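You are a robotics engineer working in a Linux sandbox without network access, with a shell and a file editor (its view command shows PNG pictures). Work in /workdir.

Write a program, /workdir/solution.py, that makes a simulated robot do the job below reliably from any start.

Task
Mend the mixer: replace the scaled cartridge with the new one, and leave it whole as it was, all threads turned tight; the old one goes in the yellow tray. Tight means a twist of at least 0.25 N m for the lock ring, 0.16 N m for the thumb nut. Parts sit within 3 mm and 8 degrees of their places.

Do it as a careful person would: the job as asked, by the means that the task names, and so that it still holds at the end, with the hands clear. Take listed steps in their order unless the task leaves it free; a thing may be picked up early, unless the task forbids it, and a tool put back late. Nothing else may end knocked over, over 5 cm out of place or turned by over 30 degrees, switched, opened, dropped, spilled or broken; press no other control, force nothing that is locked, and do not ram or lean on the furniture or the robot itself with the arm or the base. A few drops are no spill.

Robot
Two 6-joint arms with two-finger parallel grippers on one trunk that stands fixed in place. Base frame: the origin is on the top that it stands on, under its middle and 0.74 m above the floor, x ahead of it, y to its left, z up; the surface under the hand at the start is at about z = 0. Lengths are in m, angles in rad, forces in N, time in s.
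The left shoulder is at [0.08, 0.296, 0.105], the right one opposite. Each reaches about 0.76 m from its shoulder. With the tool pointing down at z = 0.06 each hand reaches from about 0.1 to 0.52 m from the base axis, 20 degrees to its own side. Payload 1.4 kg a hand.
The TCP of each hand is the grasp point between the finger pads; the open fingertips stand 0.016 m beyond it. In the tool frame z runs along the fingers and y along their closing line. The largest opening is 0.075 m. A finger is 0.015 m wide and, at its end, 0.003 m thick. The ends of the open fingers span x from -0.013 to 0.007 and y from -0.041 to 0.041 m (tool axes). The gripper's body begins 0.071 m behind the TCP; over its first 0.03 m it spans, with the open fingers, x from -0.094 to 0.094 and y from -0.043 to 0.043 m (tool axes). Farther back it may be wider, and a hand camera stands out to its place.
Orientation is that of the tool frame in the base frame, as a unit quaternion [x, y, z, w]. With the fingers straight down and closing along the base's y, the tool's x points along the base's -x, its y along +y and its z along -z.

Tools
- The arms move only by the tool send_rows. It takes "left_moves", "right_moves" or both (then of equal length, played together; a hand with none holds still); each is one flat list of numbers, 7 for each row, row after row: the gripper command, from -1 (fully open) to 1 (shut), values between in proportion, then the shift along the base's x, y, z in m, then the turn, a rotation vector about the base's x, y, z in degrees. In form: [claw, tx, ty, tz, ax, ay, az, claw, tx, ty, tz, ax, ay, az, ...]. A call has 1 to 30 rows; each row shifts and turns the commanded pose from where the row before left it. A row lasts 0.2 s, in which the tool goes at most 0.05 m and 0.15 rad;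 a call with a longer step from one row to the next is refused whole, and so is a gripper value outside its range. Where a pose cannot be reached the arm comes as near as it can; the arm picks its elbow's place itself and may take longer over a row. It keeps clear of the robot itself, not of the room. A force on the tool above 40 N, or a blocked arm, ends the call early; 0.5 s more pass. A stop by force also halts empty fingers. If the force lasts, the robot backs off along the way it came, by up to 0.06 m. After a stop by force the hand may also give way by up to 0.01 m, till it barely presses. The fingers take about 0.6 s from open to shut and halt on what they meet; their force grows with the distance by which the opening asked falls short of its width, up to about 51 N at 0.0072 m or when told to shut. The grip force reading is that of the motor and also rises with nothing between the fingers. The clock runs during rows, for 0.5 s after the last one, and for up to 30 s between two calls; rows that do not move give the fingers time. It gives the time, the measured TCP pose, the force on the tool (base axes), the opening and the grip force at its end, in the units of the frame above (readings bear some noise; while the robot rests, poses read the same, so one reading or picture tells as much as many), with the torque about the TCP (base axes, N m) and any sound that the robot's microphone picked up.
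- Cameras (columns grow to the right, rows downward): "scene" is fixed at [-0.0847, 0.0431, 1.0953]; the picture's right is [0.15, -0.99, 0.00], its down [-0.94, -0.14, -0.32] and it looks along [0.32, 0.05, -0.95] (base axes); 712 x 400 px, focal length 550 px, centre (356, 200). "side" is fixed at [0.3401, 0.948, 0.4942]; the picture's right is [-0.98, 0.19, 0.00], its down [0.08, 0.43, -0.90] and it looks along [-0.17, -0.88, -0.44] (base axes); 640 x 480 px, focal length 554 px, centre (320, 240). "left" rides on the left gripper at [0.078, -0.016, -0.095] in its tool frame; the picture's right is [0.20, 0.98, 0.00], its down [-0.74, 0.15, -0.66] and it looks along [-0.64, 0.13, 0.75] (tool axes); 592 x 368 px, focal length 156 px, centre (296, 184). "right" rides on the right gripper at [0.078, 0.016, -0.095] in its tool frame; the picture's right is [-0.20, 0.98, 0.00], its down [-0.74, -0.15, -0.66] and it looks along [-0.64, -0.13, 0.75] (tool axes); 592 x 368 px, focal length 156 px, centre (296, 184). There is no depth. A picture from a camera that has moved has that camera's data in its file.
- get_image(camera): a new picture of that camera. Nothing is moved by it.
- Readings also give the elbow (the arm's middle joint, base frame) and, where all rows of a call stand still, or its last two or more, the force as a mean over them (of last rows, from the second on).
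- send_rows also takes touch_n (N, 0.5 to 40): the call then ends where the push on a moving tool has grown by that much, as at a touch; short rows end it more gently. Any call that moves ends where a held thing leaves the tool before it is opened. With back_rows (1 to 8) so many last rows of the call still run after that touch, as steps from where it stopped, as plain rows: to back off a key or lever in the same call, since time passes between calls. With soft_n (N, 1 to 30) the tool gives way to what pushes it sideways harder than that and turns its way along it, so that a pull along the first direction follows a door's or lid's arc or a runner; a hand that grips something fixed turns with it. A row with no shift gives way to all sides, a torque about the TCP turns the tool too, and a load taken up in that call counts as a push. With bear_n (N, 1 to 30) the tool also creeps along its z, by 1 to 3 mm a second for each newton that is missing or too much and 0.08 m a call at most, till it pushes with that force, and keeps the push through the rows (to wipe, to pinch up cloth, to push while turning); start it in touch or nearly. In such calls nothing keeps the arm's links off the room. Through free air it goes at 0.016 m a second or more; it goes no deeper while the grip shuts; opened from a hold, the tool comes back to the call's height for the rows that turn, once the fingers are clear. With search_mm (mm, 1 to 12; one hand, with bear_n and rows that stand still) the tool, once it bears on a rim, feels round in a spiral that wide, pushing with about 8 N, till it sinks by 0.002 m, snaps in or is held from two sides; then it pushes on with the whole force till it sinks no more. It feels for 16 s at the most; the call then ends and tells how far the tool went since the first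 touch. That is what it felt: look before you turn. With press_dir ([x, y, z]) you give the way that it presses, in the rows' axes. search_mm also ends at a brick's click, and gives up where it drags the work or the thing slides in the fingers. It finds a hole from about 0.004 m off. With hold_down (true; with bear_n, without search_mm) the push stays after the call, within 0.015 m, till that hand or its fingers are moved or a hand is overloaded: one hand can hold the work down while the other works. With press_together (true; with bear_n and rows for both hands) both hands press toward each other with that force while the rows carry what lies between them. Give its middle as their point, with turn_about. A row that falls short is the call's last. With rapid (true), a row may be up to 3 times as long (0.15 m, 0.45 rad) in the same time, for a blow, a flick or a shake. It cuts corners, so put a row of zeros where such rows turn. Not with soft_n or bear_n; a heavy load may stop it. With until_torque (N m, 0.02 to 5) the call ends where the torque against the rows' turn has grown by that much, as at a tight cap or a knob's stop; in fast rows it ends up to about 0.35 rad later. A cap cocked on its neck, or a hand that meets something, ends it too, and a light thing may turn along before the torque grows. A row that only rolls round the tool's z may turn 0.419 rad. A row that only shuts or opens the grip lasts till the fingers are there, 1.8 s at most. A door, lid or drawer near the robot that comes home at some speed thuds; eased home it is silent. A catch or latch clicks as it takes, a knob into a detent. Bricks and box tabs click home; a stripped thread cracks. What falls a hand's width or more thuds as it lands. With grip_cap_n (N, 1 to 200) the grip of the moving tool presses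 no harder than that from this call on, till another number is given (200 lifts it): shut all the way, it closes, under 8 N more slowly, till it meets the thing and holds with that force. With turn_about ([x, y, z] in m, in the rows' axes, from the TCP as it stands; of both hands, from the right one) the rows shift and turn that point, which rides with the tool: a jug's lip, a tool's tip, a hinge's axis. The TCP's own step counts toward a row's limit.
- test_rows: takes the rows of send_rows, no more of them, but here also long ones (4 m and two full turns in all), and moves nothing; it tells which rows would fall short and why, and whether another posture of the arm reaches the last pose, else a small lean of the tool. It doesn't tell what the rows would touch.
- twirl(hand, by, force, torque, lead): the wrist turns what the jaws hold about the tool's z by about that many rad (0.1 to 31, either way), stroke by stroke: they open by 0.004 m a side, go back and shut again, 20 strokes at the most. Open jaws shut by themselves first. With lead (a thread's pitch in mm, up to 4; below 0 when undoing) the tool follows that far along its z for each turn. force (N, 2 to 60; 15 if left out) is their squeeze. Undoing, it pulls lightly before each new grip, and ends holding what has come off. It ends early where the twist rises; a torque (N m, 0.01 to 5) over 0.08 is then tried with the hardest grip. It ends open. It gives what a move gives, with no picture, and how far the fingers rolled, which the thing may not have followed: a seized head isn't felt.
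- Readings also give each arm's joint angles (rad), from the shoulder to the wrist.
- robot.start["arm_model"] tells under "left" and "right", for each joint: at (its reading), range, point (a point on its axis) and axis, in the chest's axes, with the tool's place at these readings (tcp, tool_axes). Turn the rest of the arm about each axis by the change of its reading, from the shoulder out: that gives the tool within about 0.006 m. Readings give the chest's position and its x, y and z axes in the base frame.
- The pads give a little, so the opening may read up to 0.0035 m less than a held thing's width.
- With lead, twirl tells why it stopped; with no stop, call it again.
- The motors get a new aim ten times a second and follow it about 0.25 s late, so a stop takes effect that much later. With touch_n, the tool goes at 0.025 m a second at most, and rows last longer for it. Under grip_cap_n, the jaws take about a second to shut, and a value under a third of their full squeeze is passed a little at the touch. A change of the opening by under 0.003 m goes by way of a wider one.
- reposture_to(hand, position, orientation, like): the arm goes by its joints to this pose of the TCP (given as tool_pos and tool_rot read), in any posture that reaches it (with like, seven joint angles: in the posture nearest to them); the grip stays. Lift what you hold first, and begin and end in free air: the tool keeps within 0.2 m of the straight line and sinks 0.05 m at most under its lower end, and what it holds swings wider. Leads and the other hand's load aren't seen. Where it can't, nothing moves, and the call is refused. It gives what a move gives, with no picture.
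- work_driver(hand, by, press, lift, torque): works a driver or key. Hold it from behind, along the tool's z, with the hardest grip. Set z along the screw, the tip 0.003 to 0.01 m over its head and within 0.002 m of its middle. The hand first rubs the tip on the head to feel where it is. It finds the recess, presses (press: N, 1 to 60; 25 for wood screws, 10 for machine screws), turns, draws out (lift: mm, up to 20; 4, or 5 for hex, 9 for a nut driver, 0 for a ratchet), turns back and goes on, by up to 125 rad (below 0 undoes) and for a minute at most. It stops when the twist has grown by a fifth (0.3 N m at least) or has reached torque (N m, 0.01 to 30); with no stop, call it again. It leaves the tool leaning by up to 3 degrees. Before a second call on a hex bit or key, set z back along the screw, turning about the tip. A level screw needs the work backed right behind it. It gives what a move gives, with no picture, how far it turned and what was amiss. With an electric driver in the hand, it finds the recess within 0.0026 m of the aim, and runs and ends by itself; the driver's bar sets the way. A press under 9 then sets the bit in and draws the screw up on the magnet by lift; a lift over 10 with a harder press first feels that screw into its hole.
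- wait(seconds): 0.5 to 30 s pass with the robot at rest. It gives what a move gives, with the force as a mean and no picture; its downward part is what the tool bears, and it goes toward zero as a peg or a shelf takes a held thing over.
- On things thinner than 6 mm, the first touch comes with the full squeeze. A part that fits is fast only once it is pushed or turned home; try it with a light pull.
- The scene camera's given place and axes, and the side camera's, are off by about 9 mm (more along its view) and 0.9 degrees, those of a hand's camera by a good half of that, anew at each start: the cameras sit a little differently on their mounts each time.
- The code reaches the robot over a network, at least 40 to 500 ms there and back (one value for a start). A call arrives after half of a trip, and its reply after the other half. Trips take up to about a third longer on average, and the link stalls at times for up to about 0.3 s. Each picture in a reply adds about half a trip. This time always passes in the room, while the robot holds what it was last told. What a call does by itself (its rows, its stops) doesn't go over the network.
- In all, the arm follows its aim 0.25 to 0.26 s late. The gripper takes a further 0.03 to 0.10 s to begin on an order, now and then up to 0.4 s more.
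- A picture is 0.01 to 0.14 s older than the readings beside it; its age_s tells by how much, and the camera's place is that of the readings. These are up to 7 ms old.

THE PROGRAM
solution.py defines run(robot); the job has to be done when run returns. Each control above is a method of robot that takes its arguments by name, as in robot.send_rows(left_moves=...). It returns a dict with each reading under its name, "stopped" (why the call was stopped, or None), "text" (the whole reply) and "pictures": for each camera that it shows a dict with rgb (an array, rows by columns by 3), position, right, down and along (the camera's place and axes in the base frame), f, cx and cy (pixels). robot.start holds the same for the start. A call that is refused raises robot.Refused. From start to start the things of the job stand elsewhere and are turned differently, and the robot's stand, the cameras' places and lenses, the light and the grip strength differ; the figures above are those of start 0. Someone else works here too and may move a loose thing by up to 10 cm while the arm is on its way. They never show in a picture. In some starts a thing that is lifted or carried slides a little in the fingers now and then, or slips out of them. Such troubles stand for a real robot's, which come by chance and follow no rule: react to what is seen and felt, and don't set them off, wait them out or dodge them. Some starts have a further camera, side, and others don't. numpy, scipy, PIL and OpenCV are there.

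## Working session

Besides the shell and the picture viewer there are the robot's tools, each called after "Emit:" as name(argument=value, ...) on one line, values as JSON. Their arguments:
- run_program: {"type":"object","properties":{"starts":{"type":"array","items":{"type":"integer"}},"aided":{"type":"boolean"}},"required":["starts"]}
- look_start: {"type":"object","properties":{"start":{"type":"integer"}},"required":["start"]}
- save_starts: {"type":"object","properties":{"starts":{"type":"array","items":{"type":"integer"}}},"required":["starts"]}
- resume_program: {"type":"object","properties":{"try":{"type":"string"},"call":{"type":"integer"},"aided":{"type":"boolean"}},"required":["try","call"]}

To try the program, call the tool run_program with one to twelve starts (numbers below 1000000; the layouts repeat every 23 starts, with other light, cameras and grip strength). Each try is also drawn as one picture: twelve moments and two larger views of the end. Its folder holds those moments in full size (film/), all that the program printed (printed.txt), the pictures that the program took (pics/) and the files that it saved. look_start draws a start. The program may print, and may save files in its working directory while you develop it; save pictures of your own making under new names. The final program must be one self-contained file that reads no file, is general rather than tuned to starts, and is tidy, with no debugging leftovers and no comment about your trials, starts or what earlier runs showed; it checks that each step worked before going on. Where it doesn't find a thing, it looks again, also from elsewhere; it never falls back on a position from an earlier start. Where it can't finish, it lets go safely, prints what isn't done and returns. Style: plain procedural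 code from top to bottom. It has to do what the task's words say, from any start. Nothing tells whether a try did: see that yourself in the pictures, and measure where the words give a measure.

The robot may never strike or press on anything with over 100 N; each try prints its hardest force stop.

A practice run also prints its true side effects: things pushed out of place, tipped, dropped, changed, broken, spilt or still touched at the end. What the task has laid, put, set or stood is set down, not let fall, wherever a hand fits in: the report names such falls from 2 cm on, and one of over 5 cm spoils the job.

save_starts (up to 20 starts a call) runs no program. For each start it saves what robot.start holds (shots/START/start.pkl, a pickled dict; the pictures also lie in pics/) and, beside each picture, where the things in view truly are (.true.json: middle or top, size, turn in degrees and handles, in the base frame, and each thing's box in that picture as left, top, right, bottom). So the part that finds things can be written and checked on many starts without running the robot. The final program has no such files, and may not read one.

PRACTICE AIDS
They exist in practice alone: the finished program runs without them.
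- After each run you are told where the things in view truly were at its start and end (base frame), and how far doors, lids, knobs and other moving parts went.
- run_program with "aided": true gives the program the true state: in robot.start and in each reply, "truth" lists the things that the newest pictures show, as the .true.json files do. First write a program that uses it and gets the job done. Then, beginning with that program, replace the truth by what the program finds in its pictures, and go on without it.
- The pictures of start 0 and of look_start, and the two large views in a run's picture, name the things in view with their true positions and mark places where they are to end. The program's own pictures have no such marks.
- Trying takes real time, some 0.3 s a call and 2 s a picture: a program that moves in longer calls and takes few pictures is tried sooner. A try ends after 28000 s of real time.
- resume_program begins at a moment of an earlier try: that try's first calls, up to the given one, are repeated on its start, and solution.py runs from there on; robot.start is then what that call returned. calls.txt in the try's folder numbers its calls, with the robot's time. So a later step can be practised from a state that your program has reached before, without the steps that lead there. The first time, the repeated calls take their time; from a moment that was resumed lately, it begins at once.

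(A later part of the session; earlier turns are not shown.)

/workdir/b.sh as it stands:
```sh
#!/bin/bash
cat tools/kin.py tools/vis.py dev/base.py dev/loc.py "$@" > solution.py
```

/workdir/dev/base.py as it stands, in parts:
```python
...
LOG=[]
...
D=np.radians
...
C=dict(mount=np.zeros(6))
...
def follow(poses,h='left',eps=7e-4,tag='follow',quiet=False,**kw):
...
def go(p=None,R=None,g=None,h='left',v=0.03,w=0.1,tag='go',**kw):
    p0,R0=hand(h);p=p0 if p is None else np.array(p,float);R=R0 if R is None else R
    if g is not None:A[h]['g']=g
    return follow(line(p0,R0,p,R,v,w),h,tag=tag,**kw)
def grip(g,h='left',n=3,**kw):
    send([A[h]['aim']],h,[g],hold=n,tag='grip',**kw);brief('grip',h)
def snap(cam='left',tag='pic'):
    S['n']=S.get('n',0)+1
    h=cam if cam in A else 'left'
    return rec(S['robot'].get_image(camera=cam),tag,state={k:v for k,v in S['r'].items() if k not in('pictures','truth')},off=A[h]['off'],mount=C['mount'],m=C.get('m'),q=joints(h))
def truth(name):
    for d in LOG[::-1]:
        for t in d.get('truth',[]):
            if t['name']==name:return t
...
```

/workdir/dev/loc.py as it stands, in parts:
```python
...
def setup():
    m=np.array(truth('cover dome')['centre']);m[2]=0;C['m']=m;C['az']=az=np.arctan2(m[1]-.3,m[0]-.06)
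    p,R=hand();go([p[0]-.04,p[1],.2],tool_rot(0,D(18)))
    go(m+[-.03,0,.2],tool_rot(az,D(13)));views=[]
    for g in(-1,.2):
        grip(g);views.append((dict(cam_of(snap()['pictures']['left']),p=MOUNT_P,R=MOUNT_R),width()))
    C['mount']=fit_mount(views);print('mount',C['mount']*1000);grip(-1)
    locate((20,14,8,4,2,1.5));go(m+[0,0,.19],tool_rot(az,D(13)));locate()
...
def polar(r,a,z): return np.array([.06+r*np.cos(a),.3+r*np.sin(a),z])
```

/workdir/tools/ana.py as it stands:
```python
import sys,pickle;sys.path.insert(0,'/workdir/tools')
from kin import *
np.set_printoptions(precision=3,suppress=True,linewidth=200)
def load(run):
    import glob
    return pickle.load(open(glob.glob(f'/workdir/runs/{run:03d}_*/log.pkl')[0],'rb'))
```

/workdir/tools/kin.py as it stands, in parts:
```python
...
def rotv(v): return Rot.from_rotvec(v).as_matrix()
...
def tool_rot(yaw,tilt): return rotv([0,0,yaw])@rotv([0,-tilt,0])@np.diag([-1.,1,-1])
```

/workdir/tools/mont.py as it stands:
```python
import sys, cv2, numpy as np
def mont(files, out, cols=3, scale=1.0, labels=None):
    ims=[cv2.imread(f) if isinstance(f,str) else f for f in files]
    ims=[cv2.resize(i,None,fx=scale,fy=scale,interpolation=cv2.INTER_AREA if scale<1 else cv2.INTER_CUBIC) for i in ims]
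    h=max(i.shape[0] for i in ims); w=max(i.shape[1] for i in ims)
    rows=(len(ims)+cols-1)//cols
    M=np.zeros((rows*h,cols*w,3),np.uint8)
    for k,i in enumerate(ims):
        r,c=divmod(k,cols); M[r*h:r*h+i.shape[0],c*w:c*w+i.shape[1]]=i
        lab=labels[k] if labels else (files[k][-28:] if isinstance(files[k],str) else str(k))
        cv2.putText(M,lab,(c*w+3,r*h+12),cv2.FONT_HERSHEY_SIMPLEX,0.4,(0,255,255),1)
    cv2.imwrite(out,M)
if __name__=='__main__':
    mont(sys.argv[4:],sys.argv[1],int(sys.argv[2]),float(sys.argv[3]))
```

```bash
cd /workdir && head -16 runs/012_start20/printed.txt; ls runs/012_start20/pics | grep png | tr '\n' ' '; head -3 runs/012_start20/calls.txt; tail -2 runs/012_start20/calls.txt; python3 - <<'E'
import sys;sys.path.insert(0,'tools')
from V import *
L=load(12)
for d in L:
    if 'pictures' in d and d['tag']!='start':print(d['n'],list(d['pictures']),[ (t['name'],t.get('centre'),t.get('size'),t.get('foot_top_z')) for t in d['truth'] if t['name'] in('scaled cartridge','thumb nut')])
E
```

```text
go #122 G [ -1.6  -2.2 200.4] err [-1.6 -2.2  0.4] [0.1 0.3 0.1] F [-6.   2.9 -6.6] Tz 0.09 w 0.0238 23.3  
locate #123 [ 19.4 -13.7  -4.6 -14.4   9.1 -99.4] 116 G [ -1.   -3.7 200.8] d [ 0.6 -1.5  0.3]
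   TRUE [('new cartridge', [0.191, -0.061, 0.043], -66.0, 0), ('mixer handle', [0.308, 0.15, 0.134], -90.0, 4), ('cover dome', [0.34, 0.15, 0.109], -90.0, 0), ('thumb nut', [0.334, 0.147, 0.2], -85.0, 1), ('scaled cartridge', [0.338, 0.15, 0.113], -90.0, 0)]
follow #125 G [-308.8  418.3  203.5] err [ -4.4 -10.6   3.5] [ 0.3  1.1 -0.5] F [ 0.9 -1.5 -0.4] Tz 0.02 w 0.0238 23.4  
go #126 G [-306.1  425.3   29.1] err [-1.7 -3.6 -0.9] [-0.4  0.  -0.3] F [-1.5  0.   2. ] Tz -0.04 w 0.0238 23.2  
   TRUE [('thumb nut', [0.026, 0.564, 0.02], 38.0, 4)]
go #128 G [-306.2  421.4   20.1] err [-1.8 -7.5  4.1] [-0.9  0.1 -0.3] F [-1.2 -1.   7.3] Tz -0.03 w 0.0238 23.6  
low 18.1 #129 G [-306.2  421.4   20.1] err [-2.2 -3.7  9.1] [ 0.1  0.1 -0.3] F [-0.5 -0.6  7.1] Tz 0.0 w 0.0238 23.2  
low 16.1 #130 G [-306.2  421.4   20.1] err [-2.2 -3.7 11.1] [ 0.1  0.1 -0.3] F [-0.2 -0.5  7.7] Tz -0.01 w 0.0238 23.1  
low 14.1 #131 G [-306.3  421.4   20. ] err [-2.3 -3.6 13. ] [ 0.1  0.1 -0.3] F [-0.4 -0.7  9.3] Tz 0.0 w 0.0238 23.1  
low 12.1 #132 G [-306.3  421.4   19.9] err [-2.3 -3.5 14.9] [ 0.1  0.1 -0.3] F [-1.   0.9 11.1] Tz -0.01 w 0.0238 23.6  
low 10.1 #133 G [-306.4  421.4   19.8] err [-2.4 -3.5 16.8] [ 0.1  0.1 -0.3] F [-0.8  0.3 12.5] Tz -0.01 w 0.0238 23.3  
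low 8.1 #134 G [-306.5  421.5   19.7] err [-2.4 -3.4 18.7] [ 0.2  0.2 -0.4] F [-1.   0.6 14.5] Tz 0.0 w 0.0238 23.8  
low 6.1 #135 G [-306.5  421.5   19.6] err [-2.4 -3.4 20.5] [ 0.2  0.2 -0.4] F [-0.8  0.6 16.3] Tz -0.01 w 0.0238 23.6  
low 4.1 #136 G [-306.6  421.5   19.4] err [-2.5 -3.3 22.4] [ 0.3  0.3 -0.4] F [-0.3  0.3 18.1] Tz -0.04 w 0.0238 24.2  
low 2.1 #137 G [-306.6  421.4   19.4] err [-2.5 -3.3 24.3] [ 0.6  0.3 -0.3] F [-0.4  0.  19.5] Tz 0.06 w 0.0238 23.8  
151_side.png 153_left.png 154_side.png 158_left.png 171_left.png 174_left.png 176_left.png 178_left.png 179_side.png 180_scene.png 184_left.png 186_left.png 189_left.png 1 1.9 s send_rows
2 4.2 s send_rows
3 5.7 s send_rows
156 301.4 s send_rows
157 301.6 s get_image
122 [] [('thumb nut', [0.334, 0.147, 0.2], [0.025, 0.025, 0.016], [0.192, 0.209])]
123 ['left'] [('thumb nut', [0.334, 0.147, 0.2], [0.025, 0.025, 0.016], [0.192, 0.209]), ('scaled cartridge', [0.338, 0.15, 0.113], [0.034, 0.037, 0.086], [0.07, 0.156])]
124 ['side'] [('thumb nut', [0.334, 0.147, 0.2], [0.025, 0.025, 0.016], [0.192, 0.209]), ('scaled cartridge', [0.338, 0.15, 0.113], [0.034, 0.037, 0.086], [0.07, 0.156])]
125 [] [('thumb nut', [0.019, 0.565, 0.194], [0.025, 0.025, 0.016], [0.186, 0.203]), ('scaled cartridge', [0.338, 0.15, 0.113], [0.034, 0.037, 0.086], [0.07, 0.156])]
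126 [] [('thumb nut', [0.026, 0.563, 0.02], [0.025, 0.025, 0.016], [0.011, 0.029]), ('scaled cartridge', [0.338, 0.15, 0.113], [0.034, 0.037, 0.086], [0.07, 0.156])]
127 ['left'] [('thumb nut', [0.026, 0.564, 0.02], [0.025, 0.025, 0.016], [0.011, 0.029])]
128 [] [('thumb nut', [0.027, 0.559, 0.012], [0.025, 0.025, 0.016], [0.003, 0.021])]
129 [] [('thumb nut', [0.027, 0.559, 0.012], [0.025, 0.025, 0.016], [0.003, 0.021])]
130 [] [('thumb nut', [0.027, 0.559, 0.012], [0.025, 0.025, 0.016], [0.003, 0.021])]
131 [] [('thumb nut', [0.027, 0.559, 0.012], [0.025, 0.025, 0.016], [0.003, 0.021])]
132 [] [('thumb nut', [0.027, 0.559, 0.012], [0.025, 0.025, 0.016], [0.003, 0.021])]
133 [] [('thumb nut', [0.027, 0.559, 0.012], [0.025, 0.025, 0.016], [0.003, 0.021])]
134 [] [('thumb nut', [0.027, 0.559, 0.012], [0.025, 0.025, 0.016], [0.003, 0.021])]
135 [] [('thumb nut', [0.027, 0.559, 0.012], [0.025, 0.025, 0.016], [0.003, 0.021])]
136 [] [('thumb nut', [0.027, 0.559, 0.012], [0.025, 0.025, 0.016], [0.003, 0.021])]
137 [] [('thumb nut', [0.027, 0.559, 0.012], [0.025, 0.025, 0.016], [0.003, 0.021])]
138 [] [('thumb nut', [0.027, 0.559, 0.012], [0.025, 0.025, 0.016], [0.003, 0.021])]
139 ['left'] [('thumb nut', [0.027, 0.559, 0.012], [0.025, 0.025, 0.016], [0.003, 0.021])]
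140 [] [('thumb nut', [0.027, 0.559, 0.012], [0.025, 0.025, 0.016], [0.003, 0.021])]
141 [] [('thumb nut', [0.029, 0.556, 0.008], [0.025, 0.025, 0.016], [0.0, 0.016])]
142 ['left'] [('thumb nut', [0.029, 0.556, 0.008], [0.025, 0.025, 0.016], [0.0, 0.016])]
143 [] [('thumb nut', [0.029, 0.556, 0.008], [0.025, 0.025, 0.016], [0.0, 0.016])]
144 ['left'] [('thumb nut', [0.029, 0.556, 0.008], [0.025, 0.025, 0.016], [0.0, 0.016])]
145 [] [('thumb nut', [0.029, 0.556, 0.008], [0.025, 0.025, 0.016], [0.0, 0.016])]
146 ['left'] [('thumb nut', [0.029, 0.556, 0.008], [0.025, 0.025, 0.016], [0.0, 0.016])]
147 ['side'] [('thumb nut', [0.029, 0.556, 0.008], [0.025, 0.025, 0.016], [0.0, 0.016])]
148 ['scene'] [('thumb nut', [0.029, 0.556, 0.008], [0.025, 0.025, 0.016], [0.0, 0.016])]
149 [] [('thumb nut', [0.029, 0.556, 0.008], [0.025, 0.025, 0.016], [0.0, 0.016])]
150 [] [('thumb nut', [0.029, 0.556, 0.008], [0.025, 0.025, 0.016], [0.0, 0.016])]
151 [] [('thumb nut', [0.029, 0.556, 0.008], [0.025, 0.025, 0.016], [0.0, 0.016])]
152 ['left'] [('thumb nut', [0.029, 0.556, 0.008], [0.025, 0.025, 0.016], [0.0, 0.016]), ('scaled cartridge', [0.338, 0.15, 0.113], [0.034, 0.037, 0.086], [0.07, 0.156])]
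153 [] [('thumb nut', [0.029, 0.556, 0.008], [0.025, 0.025, 0.016], [0.0, 0.016]), ('scaled cartridge', [0.338, 0.15, 0.113], [0.034, 0.037, 0.086], [0.07, 0.156])]
154 ['left'] [('thumb nut', [0.029, 0.556, 0.008], [0.025, 0.025, 0.016], [0.0, 0.016]), ('scaled cartridge', [0.338, 0.15, 0.113], [0.034, 0.037, 0.086], [0.07, 0.156])]
155 [] [('thumb nut', [0.029, 0.556, 0.008], [0.025, 0.025, 0.016], [0.0, 0.016]), ('scaled cartridge', [0.338, 0.15, 0.113], [0.034, 0.037, 0.086], [0.07, 0.156])]
156 [] [('thumb nut', [0.029, 0.556, 0.008], [0.025, 0.025, 0.016], [0.0, 0.016]), ('scaled cartridge', [0.338, 0.15, 0.113], [0.034, 0.037, 0.086], [0.07, 0.156])]
157 ['left'] [('thumb nut', [0.029, 0.556, 0.008], [0.025, 0.025, 0.016], [0.0, 0.016]), ('scaled cartridge', [0.338, 0.15, 0.113], [0.034, 0.037, 0.086], [0.07, 0.156])]
```

```bash
cd /workdir && cat > tools/crop.py <<'E'
import sys;sys.path.insert(0,'/workdir/tools')
from mont import *
import glob
# usage: crop.py out cols run name:x:y:s ...   (s = half size; each tile 520 px)
out,cols,run=sys.argv[1],int(sys.argv[2]),int(sys.argv[3]);P=glob.glob('/workdir/runs/%03d_*/pics/'%run)[0];T=[];lab=[]
for a in sys.argv[4:]:
    n,*r=a.split(':');im=cv2.imread(glob.glob(P+n+'*.png')[0])
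    if r:
        x,y,s=map(int,r);im=cv2.getRectSubPix(im,(2*s,2*s),(x,y));im=cv2.resize(im,(480,480),interpolation=cv2.INTER_CUBIC)
    T.append(im);lab.append(a)
mont(T,out,cols,1,lab)
E
python3 tools/crop.py v/b.png 3 12 153:296:140:80 158:296:160:60 171:296:160:60 174:296:160:60 176:296:160:60 178:296:160:60 184:296:140:80 186:296:140:80 189:296:140:110
```

```text
(no output)
```

View /workdir/v/b.png

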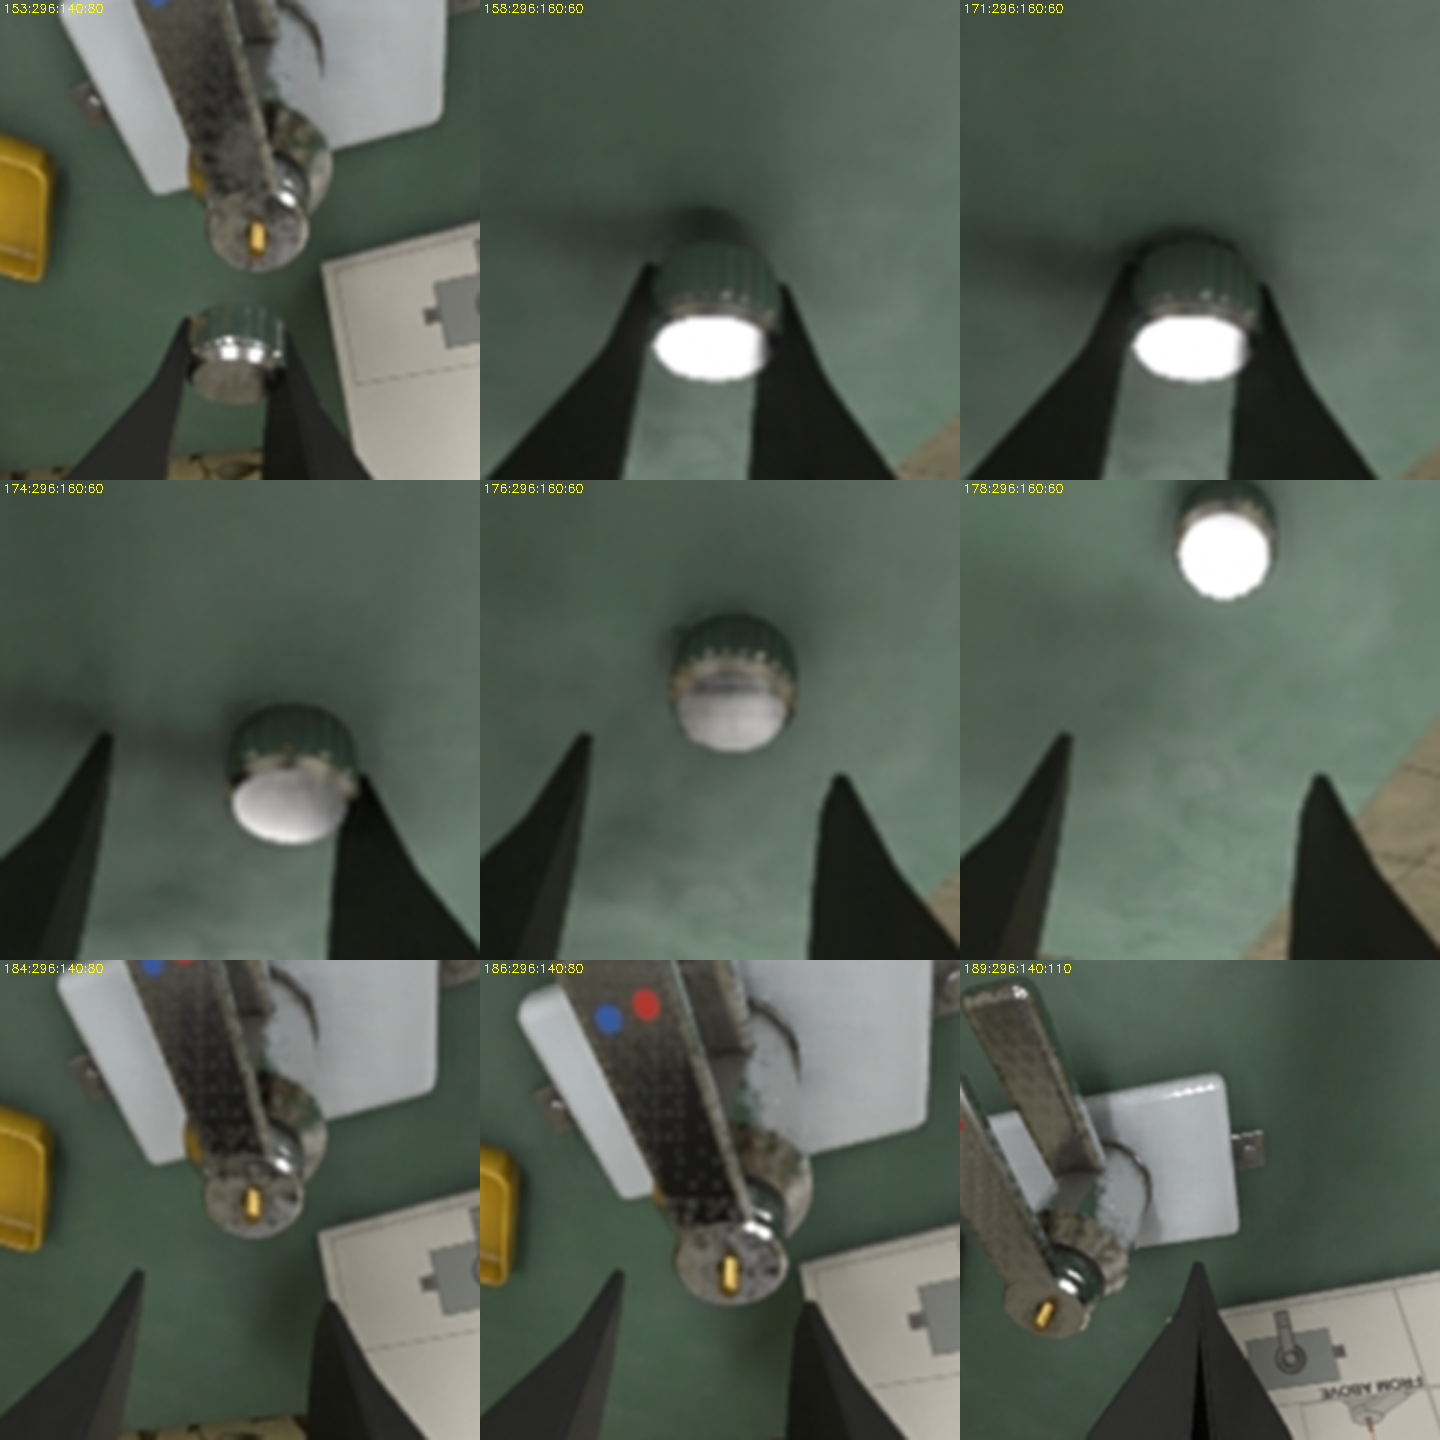

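```bash
cd /workdir && cat dev/plate2.py dev/plate3.py; cat shots/20/pics/000_side.true.json | head -60
```

```text
import sys;sys.path.insert(0,'/workdir/tools')
from V import *
OCC=[lathe((.030,.018),(.028,.11),(.018,.125)),lathe((.017,.12),(.017,.162)),box((-.082,0),(-.012,.012),(.136,.148)),box((-.1,0),(-.014,.014),(.05,.082)),box((-.013,.013),(-.108,-.088),(0,.004)),box((-.013,.013),(.088,.108),(0,.004))]
def edges(cam,X,occ,reach):
    rgb=cam['rgb'].astype(float);ch=(rgb[...,0]+rgb[...,2])/2;gr=np.log((rgb[...,1]+8)/(ch+8))
    i,j,a,n=outline(cam,X);uv=project(cam,X[i]*(1-a)+X[j]*a)
    H,W=ch.shape
    ok=(sample(hull_mask(cam,occ,2),uv)==0)&(uv[:,0]>4)&(uv[:,1]>4)&(uv[:,0]<W-5)&(uv[:,1]<H-5)
    t=np.arange(-reach-3,reach+3.01,.25);P=uv[:,None]+t[:,None]*n[:,None];tan=np.c_[-n[:,1],n[:,0]][:,None]
    prof=sum(sample(ch,P+k*tan) for k in(-1,0,1))/3;g=sample(gr,P)
    d=-gaussian_filter1d(prof,2.,axis=1,order=1)*4
    sc=d*(np.roll(g,-10,1)>0.13)*(np.roll(g,8,1)<0.12);sc[:,:12]=0;sc[:,-12:]=0
    k=sc.argmax(1);r=np.arange(len(k));ok&=(sc[r,k]>4)&(d[r,k]>=d[r,k-1])&(d[r,k]>=d[r,np.minimum(k+1,len(t)-1)])
    k=np.clip(k,1,len(t)-2);off=t[k]+.25*.5*(d[r,k-1]-d[r,k+1])/np.minimum(d[r,k-1]-2*d[r,k]+d[r,k+1],-1e-6)
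    return i[ok],j[ok],a[ok],n[ok],(uv+off[:,None]*n)[ok]
def plate(p): return box((p[0],p[1]),(-p[2],p[2]),(p[3],p[4]),p[5])
def moved(cam,x,about):
    Q=rotv(x[3:6]);return dict(cam,p=Q@(cam['p']-about)+about+x[:3],R=Q@cam['R'])
if __name__=='__main__':
    V=[]
    for s in range(23):
      for c in('side','scene'):
        d=pickle.load(open(f'shots/{s}/start.pkl','rb'));cam=cam_of(d['pictures'][c])
        t=json.load(open(f'shots/{s}/pics/000_{c}.true.json'))['things'];dm=[x for x in t if x['name']=='cover dome']
        if not dm or 'box' not in dm[0]:continue
        m=np.array(dm[0]['centre']);obs=[]
        for x in t:
            if x['name'] in('cover dome','thumb nut','new cartridge') and 'box' in x:
                b=x['box'];obs.append((np.array(x['centre']),np.array([b[0]+b[2],b[1]+b[3]])/2-.5))
        du=np.median([o[1]-project(cam,o[0]) for o in obs],0);cam['R']=cam['R']@rotv([du[1]/cam['f'],-du[0]/cam['f'],0])
        m[2]=0;V.append(dict(cam=cam,m=m,obs=obs,x=np.zeros(6)))
    p=np.array([-.05,.055,.085,0,.023,.004])
    for reach in(5,3,2,2):
        for v in V:v['e']=edges(moved(v['cam'],v['x'],v['cam']['p']),plate(p)+v['m'],[o+v['m'] for o in OCC],reach)
        def res(v,p,x,X):
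            cam=moved(v['cam'],x,v['cam']['p']);i,j,a,n,t=v['e'];X=X+v['m']
            return np.r_[((project(cam,X[i]*(1-a)+X[j]*a)-t)*n).sum(1)/.4,np.ravel([project(cam,o[0])-o[1] for o in v['obs']])/.6,x[:3]/.007,x[3:]/.01]
        for it in range(4):
            X=plate(p);Xs=[plate(p+1e-5*e) for e in np.eye(6)];A=np.eye(6)*1e4;B=np.zeros(6);keep=[]
            for v in V:
                r=res(v,p,v['x'],X);w=1/(1+(r/1.5)**2);w[-6:]=1
                Jp=np.array([res(v,p,v['x'],Y)-r for Y in Xs]).T/1e-5;Jx=np.array([res(v,p,v['x']+1e-5*e,X)-r for e in np.eye(6)]).T/1e-5
                Hi=np.linalg.inv(Jx.T*w@Jx);C=Jx.T*w@Jp;g=Jx.T*w@r
                A+=Jp.T*w@Jp-C.T@Hi@C;B+=Jp.T*w@r-C.T@Hi@g;keep.append((Hi,C,g))
            dp=-np.linalg.solve(A,B);p=p+dp
            for v,(Hi,C,g) in zip(V,keep):v['x']=v['x']-Hi@(g+C@dp)
        print(p*1000,np.sqrt(np.diag(np.linalg.inv(A)))*1000,sum(len(v['e'][0]) for v in V))
import sys;sys.path.insert(0,'/workdir/tools');sys.path.insert(0,'/workdir/dev')
from V import *
from plate2 import *
def mount_of(s,h='left'):
    c=cam_of(s['pictures'][h]);m=s['arm_model'][h];R=np.array(m['tool_axes']).T
    return R.T@(c['p']-s[h+'_tool_pos']),R.T@c['R']
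def handcam(d,mount,M,h='left'):
    s=d['state'];cam=cam_of(d['pictures'][h]);p=np.array(s[h+'_tool_pos']);R=Rot.from_quat(s[h+'_tool_rot']).as_matrix()
    return dict(cam,p=p+R@mount[0],R=R@mount[1],tp=p,tR=R)
def fingers(cam,w):
    return [cam['tp']+np.array([[x,s*(w/2+y),z] for x,y,z in[(-.013,-.002,.018),(.007,-.002,.018),(-.013,.005,.018),(.007,.005,.018),(.035,-.002,-.065),(.035,.035,-.065),(-.08,0,-.065)]])@cam['tR'].T for s in(1,-1)]+[cam['tp']+box((-.09,.02),(-.06,.06),(-.09,-.06))@cam['tR'].T]
if __name__=='__main__':
    L=load(4);M=make_model(L[0],'left');mount=mount_of(L[0]);print(mount)
    m=np.array([.34,.15,0]);X=plate([-.0502,.054,.0846,.0048,.026,.007])+m;ims=[];x=np.zeros(6)
    for d in [d for d in L[1:] if 'pictures' in d][:19]:
        c0=handcam(d,mount,M);occ=[o+m for o in OCC]+fingers(c0,.075)
        for reach in(20,14,8,4,2,2):
            i,j,a,n,t=edges(moved(c0,x,c0['tp']),X,occ,reach)
            f=lambda x:np.r_[((project(moved(c0,x,c0['tp']),X[i]*(1-a)+X[j]*a)-t)*n).sum(1)/(.1*reach+.1),x[:3]/.01,x[3:]/.08]
            o=least_squares(f,x,loss='cauchy',x_scale=.01);x=o.x
        print(d['state']['left_tool_pos'],x[:3]*1000,np.degrees(x[3:]),len(i),np.std(o.fun[:-6])*.3,np.sqrt(np.diag(np.linalg.inv(o.jac.T@o.jac)))[:3]*1000)
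        im=draw(moved(c0,x,c0['tp']),[X,lathe((.0125,.146),(.0125,.162))+m,lathe((.0265,.092),(.0265,.11))+m],2)
        for u in t:cv2.circle(im,tuple(((u+.5)*2).astype(int)),1,(0,0,255),-1)
        ims.append(im[:420,300:900])
    mont([ims[k] for k in(1,3,4,6,7,8,9,12,14)],'v/a.png',3,1)
{"time_s": 0.0, "things": [{"name": "new cartridge", "centre": [0.191, -0.061, 0.043], "size": [0.034, 0.037, 0.086], "yaw": -66.0, "tilt": 0, "foot_top_z": [0.0, 0.086], "box": [447, 275, 471, 328]}, {"name": "mixer handle", "centre": [0.308, 0.15, 0.136], "size": [0.032, 0.096, 0.02], "yaw": -90.0, "tilt": 0, "foot_top_z": [0.126, 0.146], "box": [324, 260, 392, 278]}, {"name": "cover dome", "centre": [0.34, 0.15, 0.109], "size": [0.053, 0.053, 0.033], "yaw": -90.0, "tilt": 0, "foot_top_z": [0.092, 0.125], "box": [317, 274, 354, 304]}, {"name": "thumb nut", "centre": [0.34, 0.15, 0.154], "size": [0.025, 0.025, 0.016], "yaw": -90.0, "tilt": 0, "foot_top_z": [0.146, 0.162], "box": [327, 249, 345, 264]}, {"name": "yellow tray", "top": [0.356, -0.067, 0.004], "size": [0.124, 0.094], "yaw": -129.0}, {"name": "leaflet", "centre": [0.569, 0.373, 0.133], "size": [0.42, 0.193, 0.265], "yaw": -86.0, "tilt": 0, "foot_top_z": [0.0, 0.265], "box": [0, 173, 242, 480]}, {"name": "scrap tray", "centre": [0.356, -0.067, 0.013], "size": [0.13, 0.1, 0.025], "yaw": -129.0, "tilt": 0, "foot_top_z": [0.0, 0.025], "box": [354, 289, 410, 315]}]}
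```

```bash
cd /workdir && cat > tools/lay.py <<'E'
import json,glob,numpy as np,sys
def things(s):
    T={}
    for f in glob.glob(f'/workdir/shots/{s}/pics/*.true.json'):
        for t in json.load(open(f))['things']:T[t['name']]=t
    return T
if __name__=='__main__':
  for s in range(23):
    T=things(s);o=f'{s:2d}'
    for n in('cover dome','new cartridge','scrap tray','leaflet'):
        if n in T:
            c=T[n]['centre'];o+=' | %s (%.3f %.3f) r%.2f a%4.0f y%4.0f'%(n[:4],c[0],c[1],np.hypot(c[0]-.06,c[1]-.3),np.degrees(np.arctan2(c[1]-.3,c[0]-.06)),T[n]['yaw'])
        else:o+=' | none'
    print(o)
E
python3 tools/lay.py
```

```text
 0 | cove (0.240 0.200) r0.21 a -29 y -90 | new  (0.136 0.072) r0.24 a -72 y  43 | scra (0.350 0.030) r0.40 a -43 y-160 | leaf (0.476 0.382) r0.42 a  11 y -74
 1 | cove (0.340 0.150) r0.32 a -28 y -90 | new  (0.160 0.007) r0.31 a -71 y-179 | scra (0.227 -0.153) r0.48 a -70 y  -1 | leaf (0.630 0.463) r0.59 a  16 y -89
 2 | cove (0.340 0.250) r0.28 a -10 y -90 | new  (0.253 0.122) r0.26 a -43 y-122 | scra (0.334 -0.095) r0.48 a -55 y -52 | leaf (0.604 0.610) r0.63 a  30 y-103
 3 | cove (0.290 0.150) r0.27 a -33 y -90 | new  (0.159 0.041) r0.28 a -69 y  97 | scra (0.172 -0.124) r0.44 a -75 y-125 | leaf (0.463 0.473) r0.44 a  23 y -89
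 4 | cove (0.340 0.250) r0.28 a -10 y -90 | new  (0.268 0.161) r0.25 a -34 y  77 | scra (0.274 0.046) r0.33 a -50 y -85 | leaf (0.643 0.561) r0.64 a  24 y -96
 5 | cove (0.290 0.150) r0.27 a -33 y -90 | new  (0.153 0.063) r0.25 a -69 y  59 | scra (0.283 -0.192) r0.54 a -66 y -70 | leaf (0.577 0.334) r0.52 a   4 y -78
 6 | cove (0.290 0.150) r0.27 a -33 y -90 | new  (0.163 0.121) r0.21 a -60 y-105 | scra (0.143 -0.083) r0.39 a -78 y -14 | leaf (0.502 0.412) r0.46 a  14 y -72
 7 | cove (0.290 0.200) r0.25 a -23 y -90 | new  (0.191 0.152) r0.20 a -48 y-133 | scra (0.194 -0.118) r0.44 a -72 y-104 | leaf (0.570 0.496) r0.55 a  21 y-104
 8 | cove (0.340 0.200) r0.30 a -20 y -90 | new  (0.303 -0.066) r0.44 a -56 y  37 | scra (0.226 0.095) r0.26 a -51 y   6 | leaf (0.559 0.448) r0.52 a  17 y -92
 9 | cove (0.340 0.150) r0.32 a -28 y -90 | new  (0.150 0.110) r0.21 a -65 y 139 | scra (0.263 -0.071) r0.42 a -61 y-100 | leaf (0.506 0.518) r0.50 a  26 y -88
10 | cove (0.290 0.200) r0.25 a -23 y -90 | new  (0.154 0.024) r0.29 a -71 y-135 | scra (0.307 -0.107) r0.48 a -59 y -69 | leaf (0.604 0.383) r0.55 a   9 y -88
11 | cove (0.340 0.150) r0.32 a -28 y -90 | new  (0.271 0.016) r0.35 a -53 y -73 | scra (0.224 -0.082) r0.42 a -67 y 175 | leaf (0.488 0.545) r0.49 a  30 y-104
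12 | cove (0.340 0.150) r0.32 a -28 y -90 | new  (0.245 -0.127) r0.47 a -67 y 129 | scra (0.387 -0.093) r0.51 a -50 y-106 | leaf (0.570 0.364) r0.51 a   7 y -94
13 | cove (0.340 0.150) r0.32 a -28 y -90 | new  (0.224 0.080) r0.27 a -53 y -60 | scra (0.233 -0.097) r0.43 a -66 y -88 | leaf (0.495 0.545) r0.50 a  29 y -92
14 | cove (0.340 0.150) r0.32 a -28 y -90 | new  (0.199 0.108) r0.24 a -54 y -35 | scra (0.177 -0.081) r0.40 a -73 y-177 | leaf (0.546 0.505) r0.53 a  23 y-105
15 | cove (0.340 0.150) r0.32 a -28 y -90 | new  (0.192 0.104) r0.24 a -56 y  73 | scra (0.336 -0.122) r0.50 a -57 y -89 | leaf (0.656 0.384) r0.60 a   8 y -94
16 | cove (0.340 0.150) r0.32 a -28 y -90 | new  (0.225 0.051) r0.30 a -56 y  17 | scra (0.245 -0.128) r0.47 a -67 y 111 | leaf (0.652 0.427) r0.61 a  12 y -90
17 | cove (0.340 0.150) r0.32 a -28 y -90 | new  (0.244 0.122) r0.26 a -44 y -11 | scra (0.290 -0.178) r0.53 a -64 y -92 | leaf (0.631 0.365) r0.57 a   6 y -86
18 | cove (0.340 0.150) r0.32 a -28 y -90 | new  (0.229 0.058) r0.30 a -55 y 152 | scra (0.338 -0.129) r0.51 a -57 y -96 | leaf (0.608 0.369) r0.55 a   7 y-106
19 | cove (0.340 0.150) r0.32 a -28 y -90 | new  (0.188 -0.010) r0.34 a -68 y 117 | scra (0.260 -0.167) r0.51 a -67 y -58 | leaf (0.607 0.407) r0.56 a  11 y -79
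20 | cove (0.340 0.150) r0.32 a -28 y -90 | new  (0.191 -0.061) r0.38 a -70 y -66 | scra (0.356 -0.067) r0.47 a -51 y-129 | leaf (0.569 0.373) r0.51 a   8 y -86
21 | cove (0.240 0.100) r0.27 a -48 y -90 | new  (0.200 -0.112) r0.44 a -71 y -21 | scra (0.367 -0.223) r0.61 a -60 y -64 | leaf (0.448 0.475) r0.43 a  24 y -88
22 | cove (0.240 0.100) r0.27 a -48 y -90 | new  (0.234 -0.081) r0.42 a -65 y -74 | scra (0.361 -0.145) r0.54 a -56 y -54 | leaf (0.408 0.455) r0.38 a  24 y -84
```

```bash
cd /workdir && cat > dev/e8.py <<'E'
def swing(r,a0,a1,z,T,roll=0): follow([(polar(r,b,z),tool_rot(b+roll,T)) for b in np.linspace(a0,a1,int(abs(a1-a0)/.1)+2)],tag='swing')
def main(robot):
    setup();m=C['m'];az=C['az'];T=D(15);rng=np.random.default_rng(1)
    c=np.array(truth('new cartridge')['centre']);a=np.arctan2(c[1]-.3,c[0]-.06);r=np.hypot(c[1]-.3,c[0]-.06)
    go(polar(.28,az,.21),tool_rot(az,T));swing(.28,az,a,.21,T)
    go(polar(r,a,.12),tool_rot(a,0));snap();go(polar(r,a,.06));snap();go(polar(r,a,.028),v=.01);snap();grip(1,grip_cap_n=200)
    go(polar(r,a,.1));snap();go(polar(r,a,.1),tag='S')
    for k in range(22):
        b=D(rng.uniform(-90,-72));go(polar(rng.uniform(.2,.45),b,rng.uniform(.06,.14)),rotv([*rng.uniform(-.15,.15,2),0])@tool_rot(b+rng.uniform(-1.3,1.3),D(8)),tag='S')
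    go(polar(.28,b,.22),tool_rot(b,D(18)),tag='S')
    for b1 in D(np.arange(-70,71,14.)):
        swing(.28,b,b1,.22,D(18));b=b1;LOG[-1]['tag']='S'
        if abs(b-az)<.6:
            snap()
            for roll in(-.8,.8):go(polar(.29,b,.215),tool_rot(b+roll,D(20)),tag='S');snap()
    for k in range(22):
        b=D(rng.uniform(65,105));go(polar(rng.uniform(.2,.4),b,rng.uniform(.06,.14)),rotv([*rng.uniform(-.15,.15,2),0])@tool_rot(b+rng.uniform(-1.3,1.3),D(8)),tag='S')
E
./b.sh dev/e8.py
```

```text
(no output)
```

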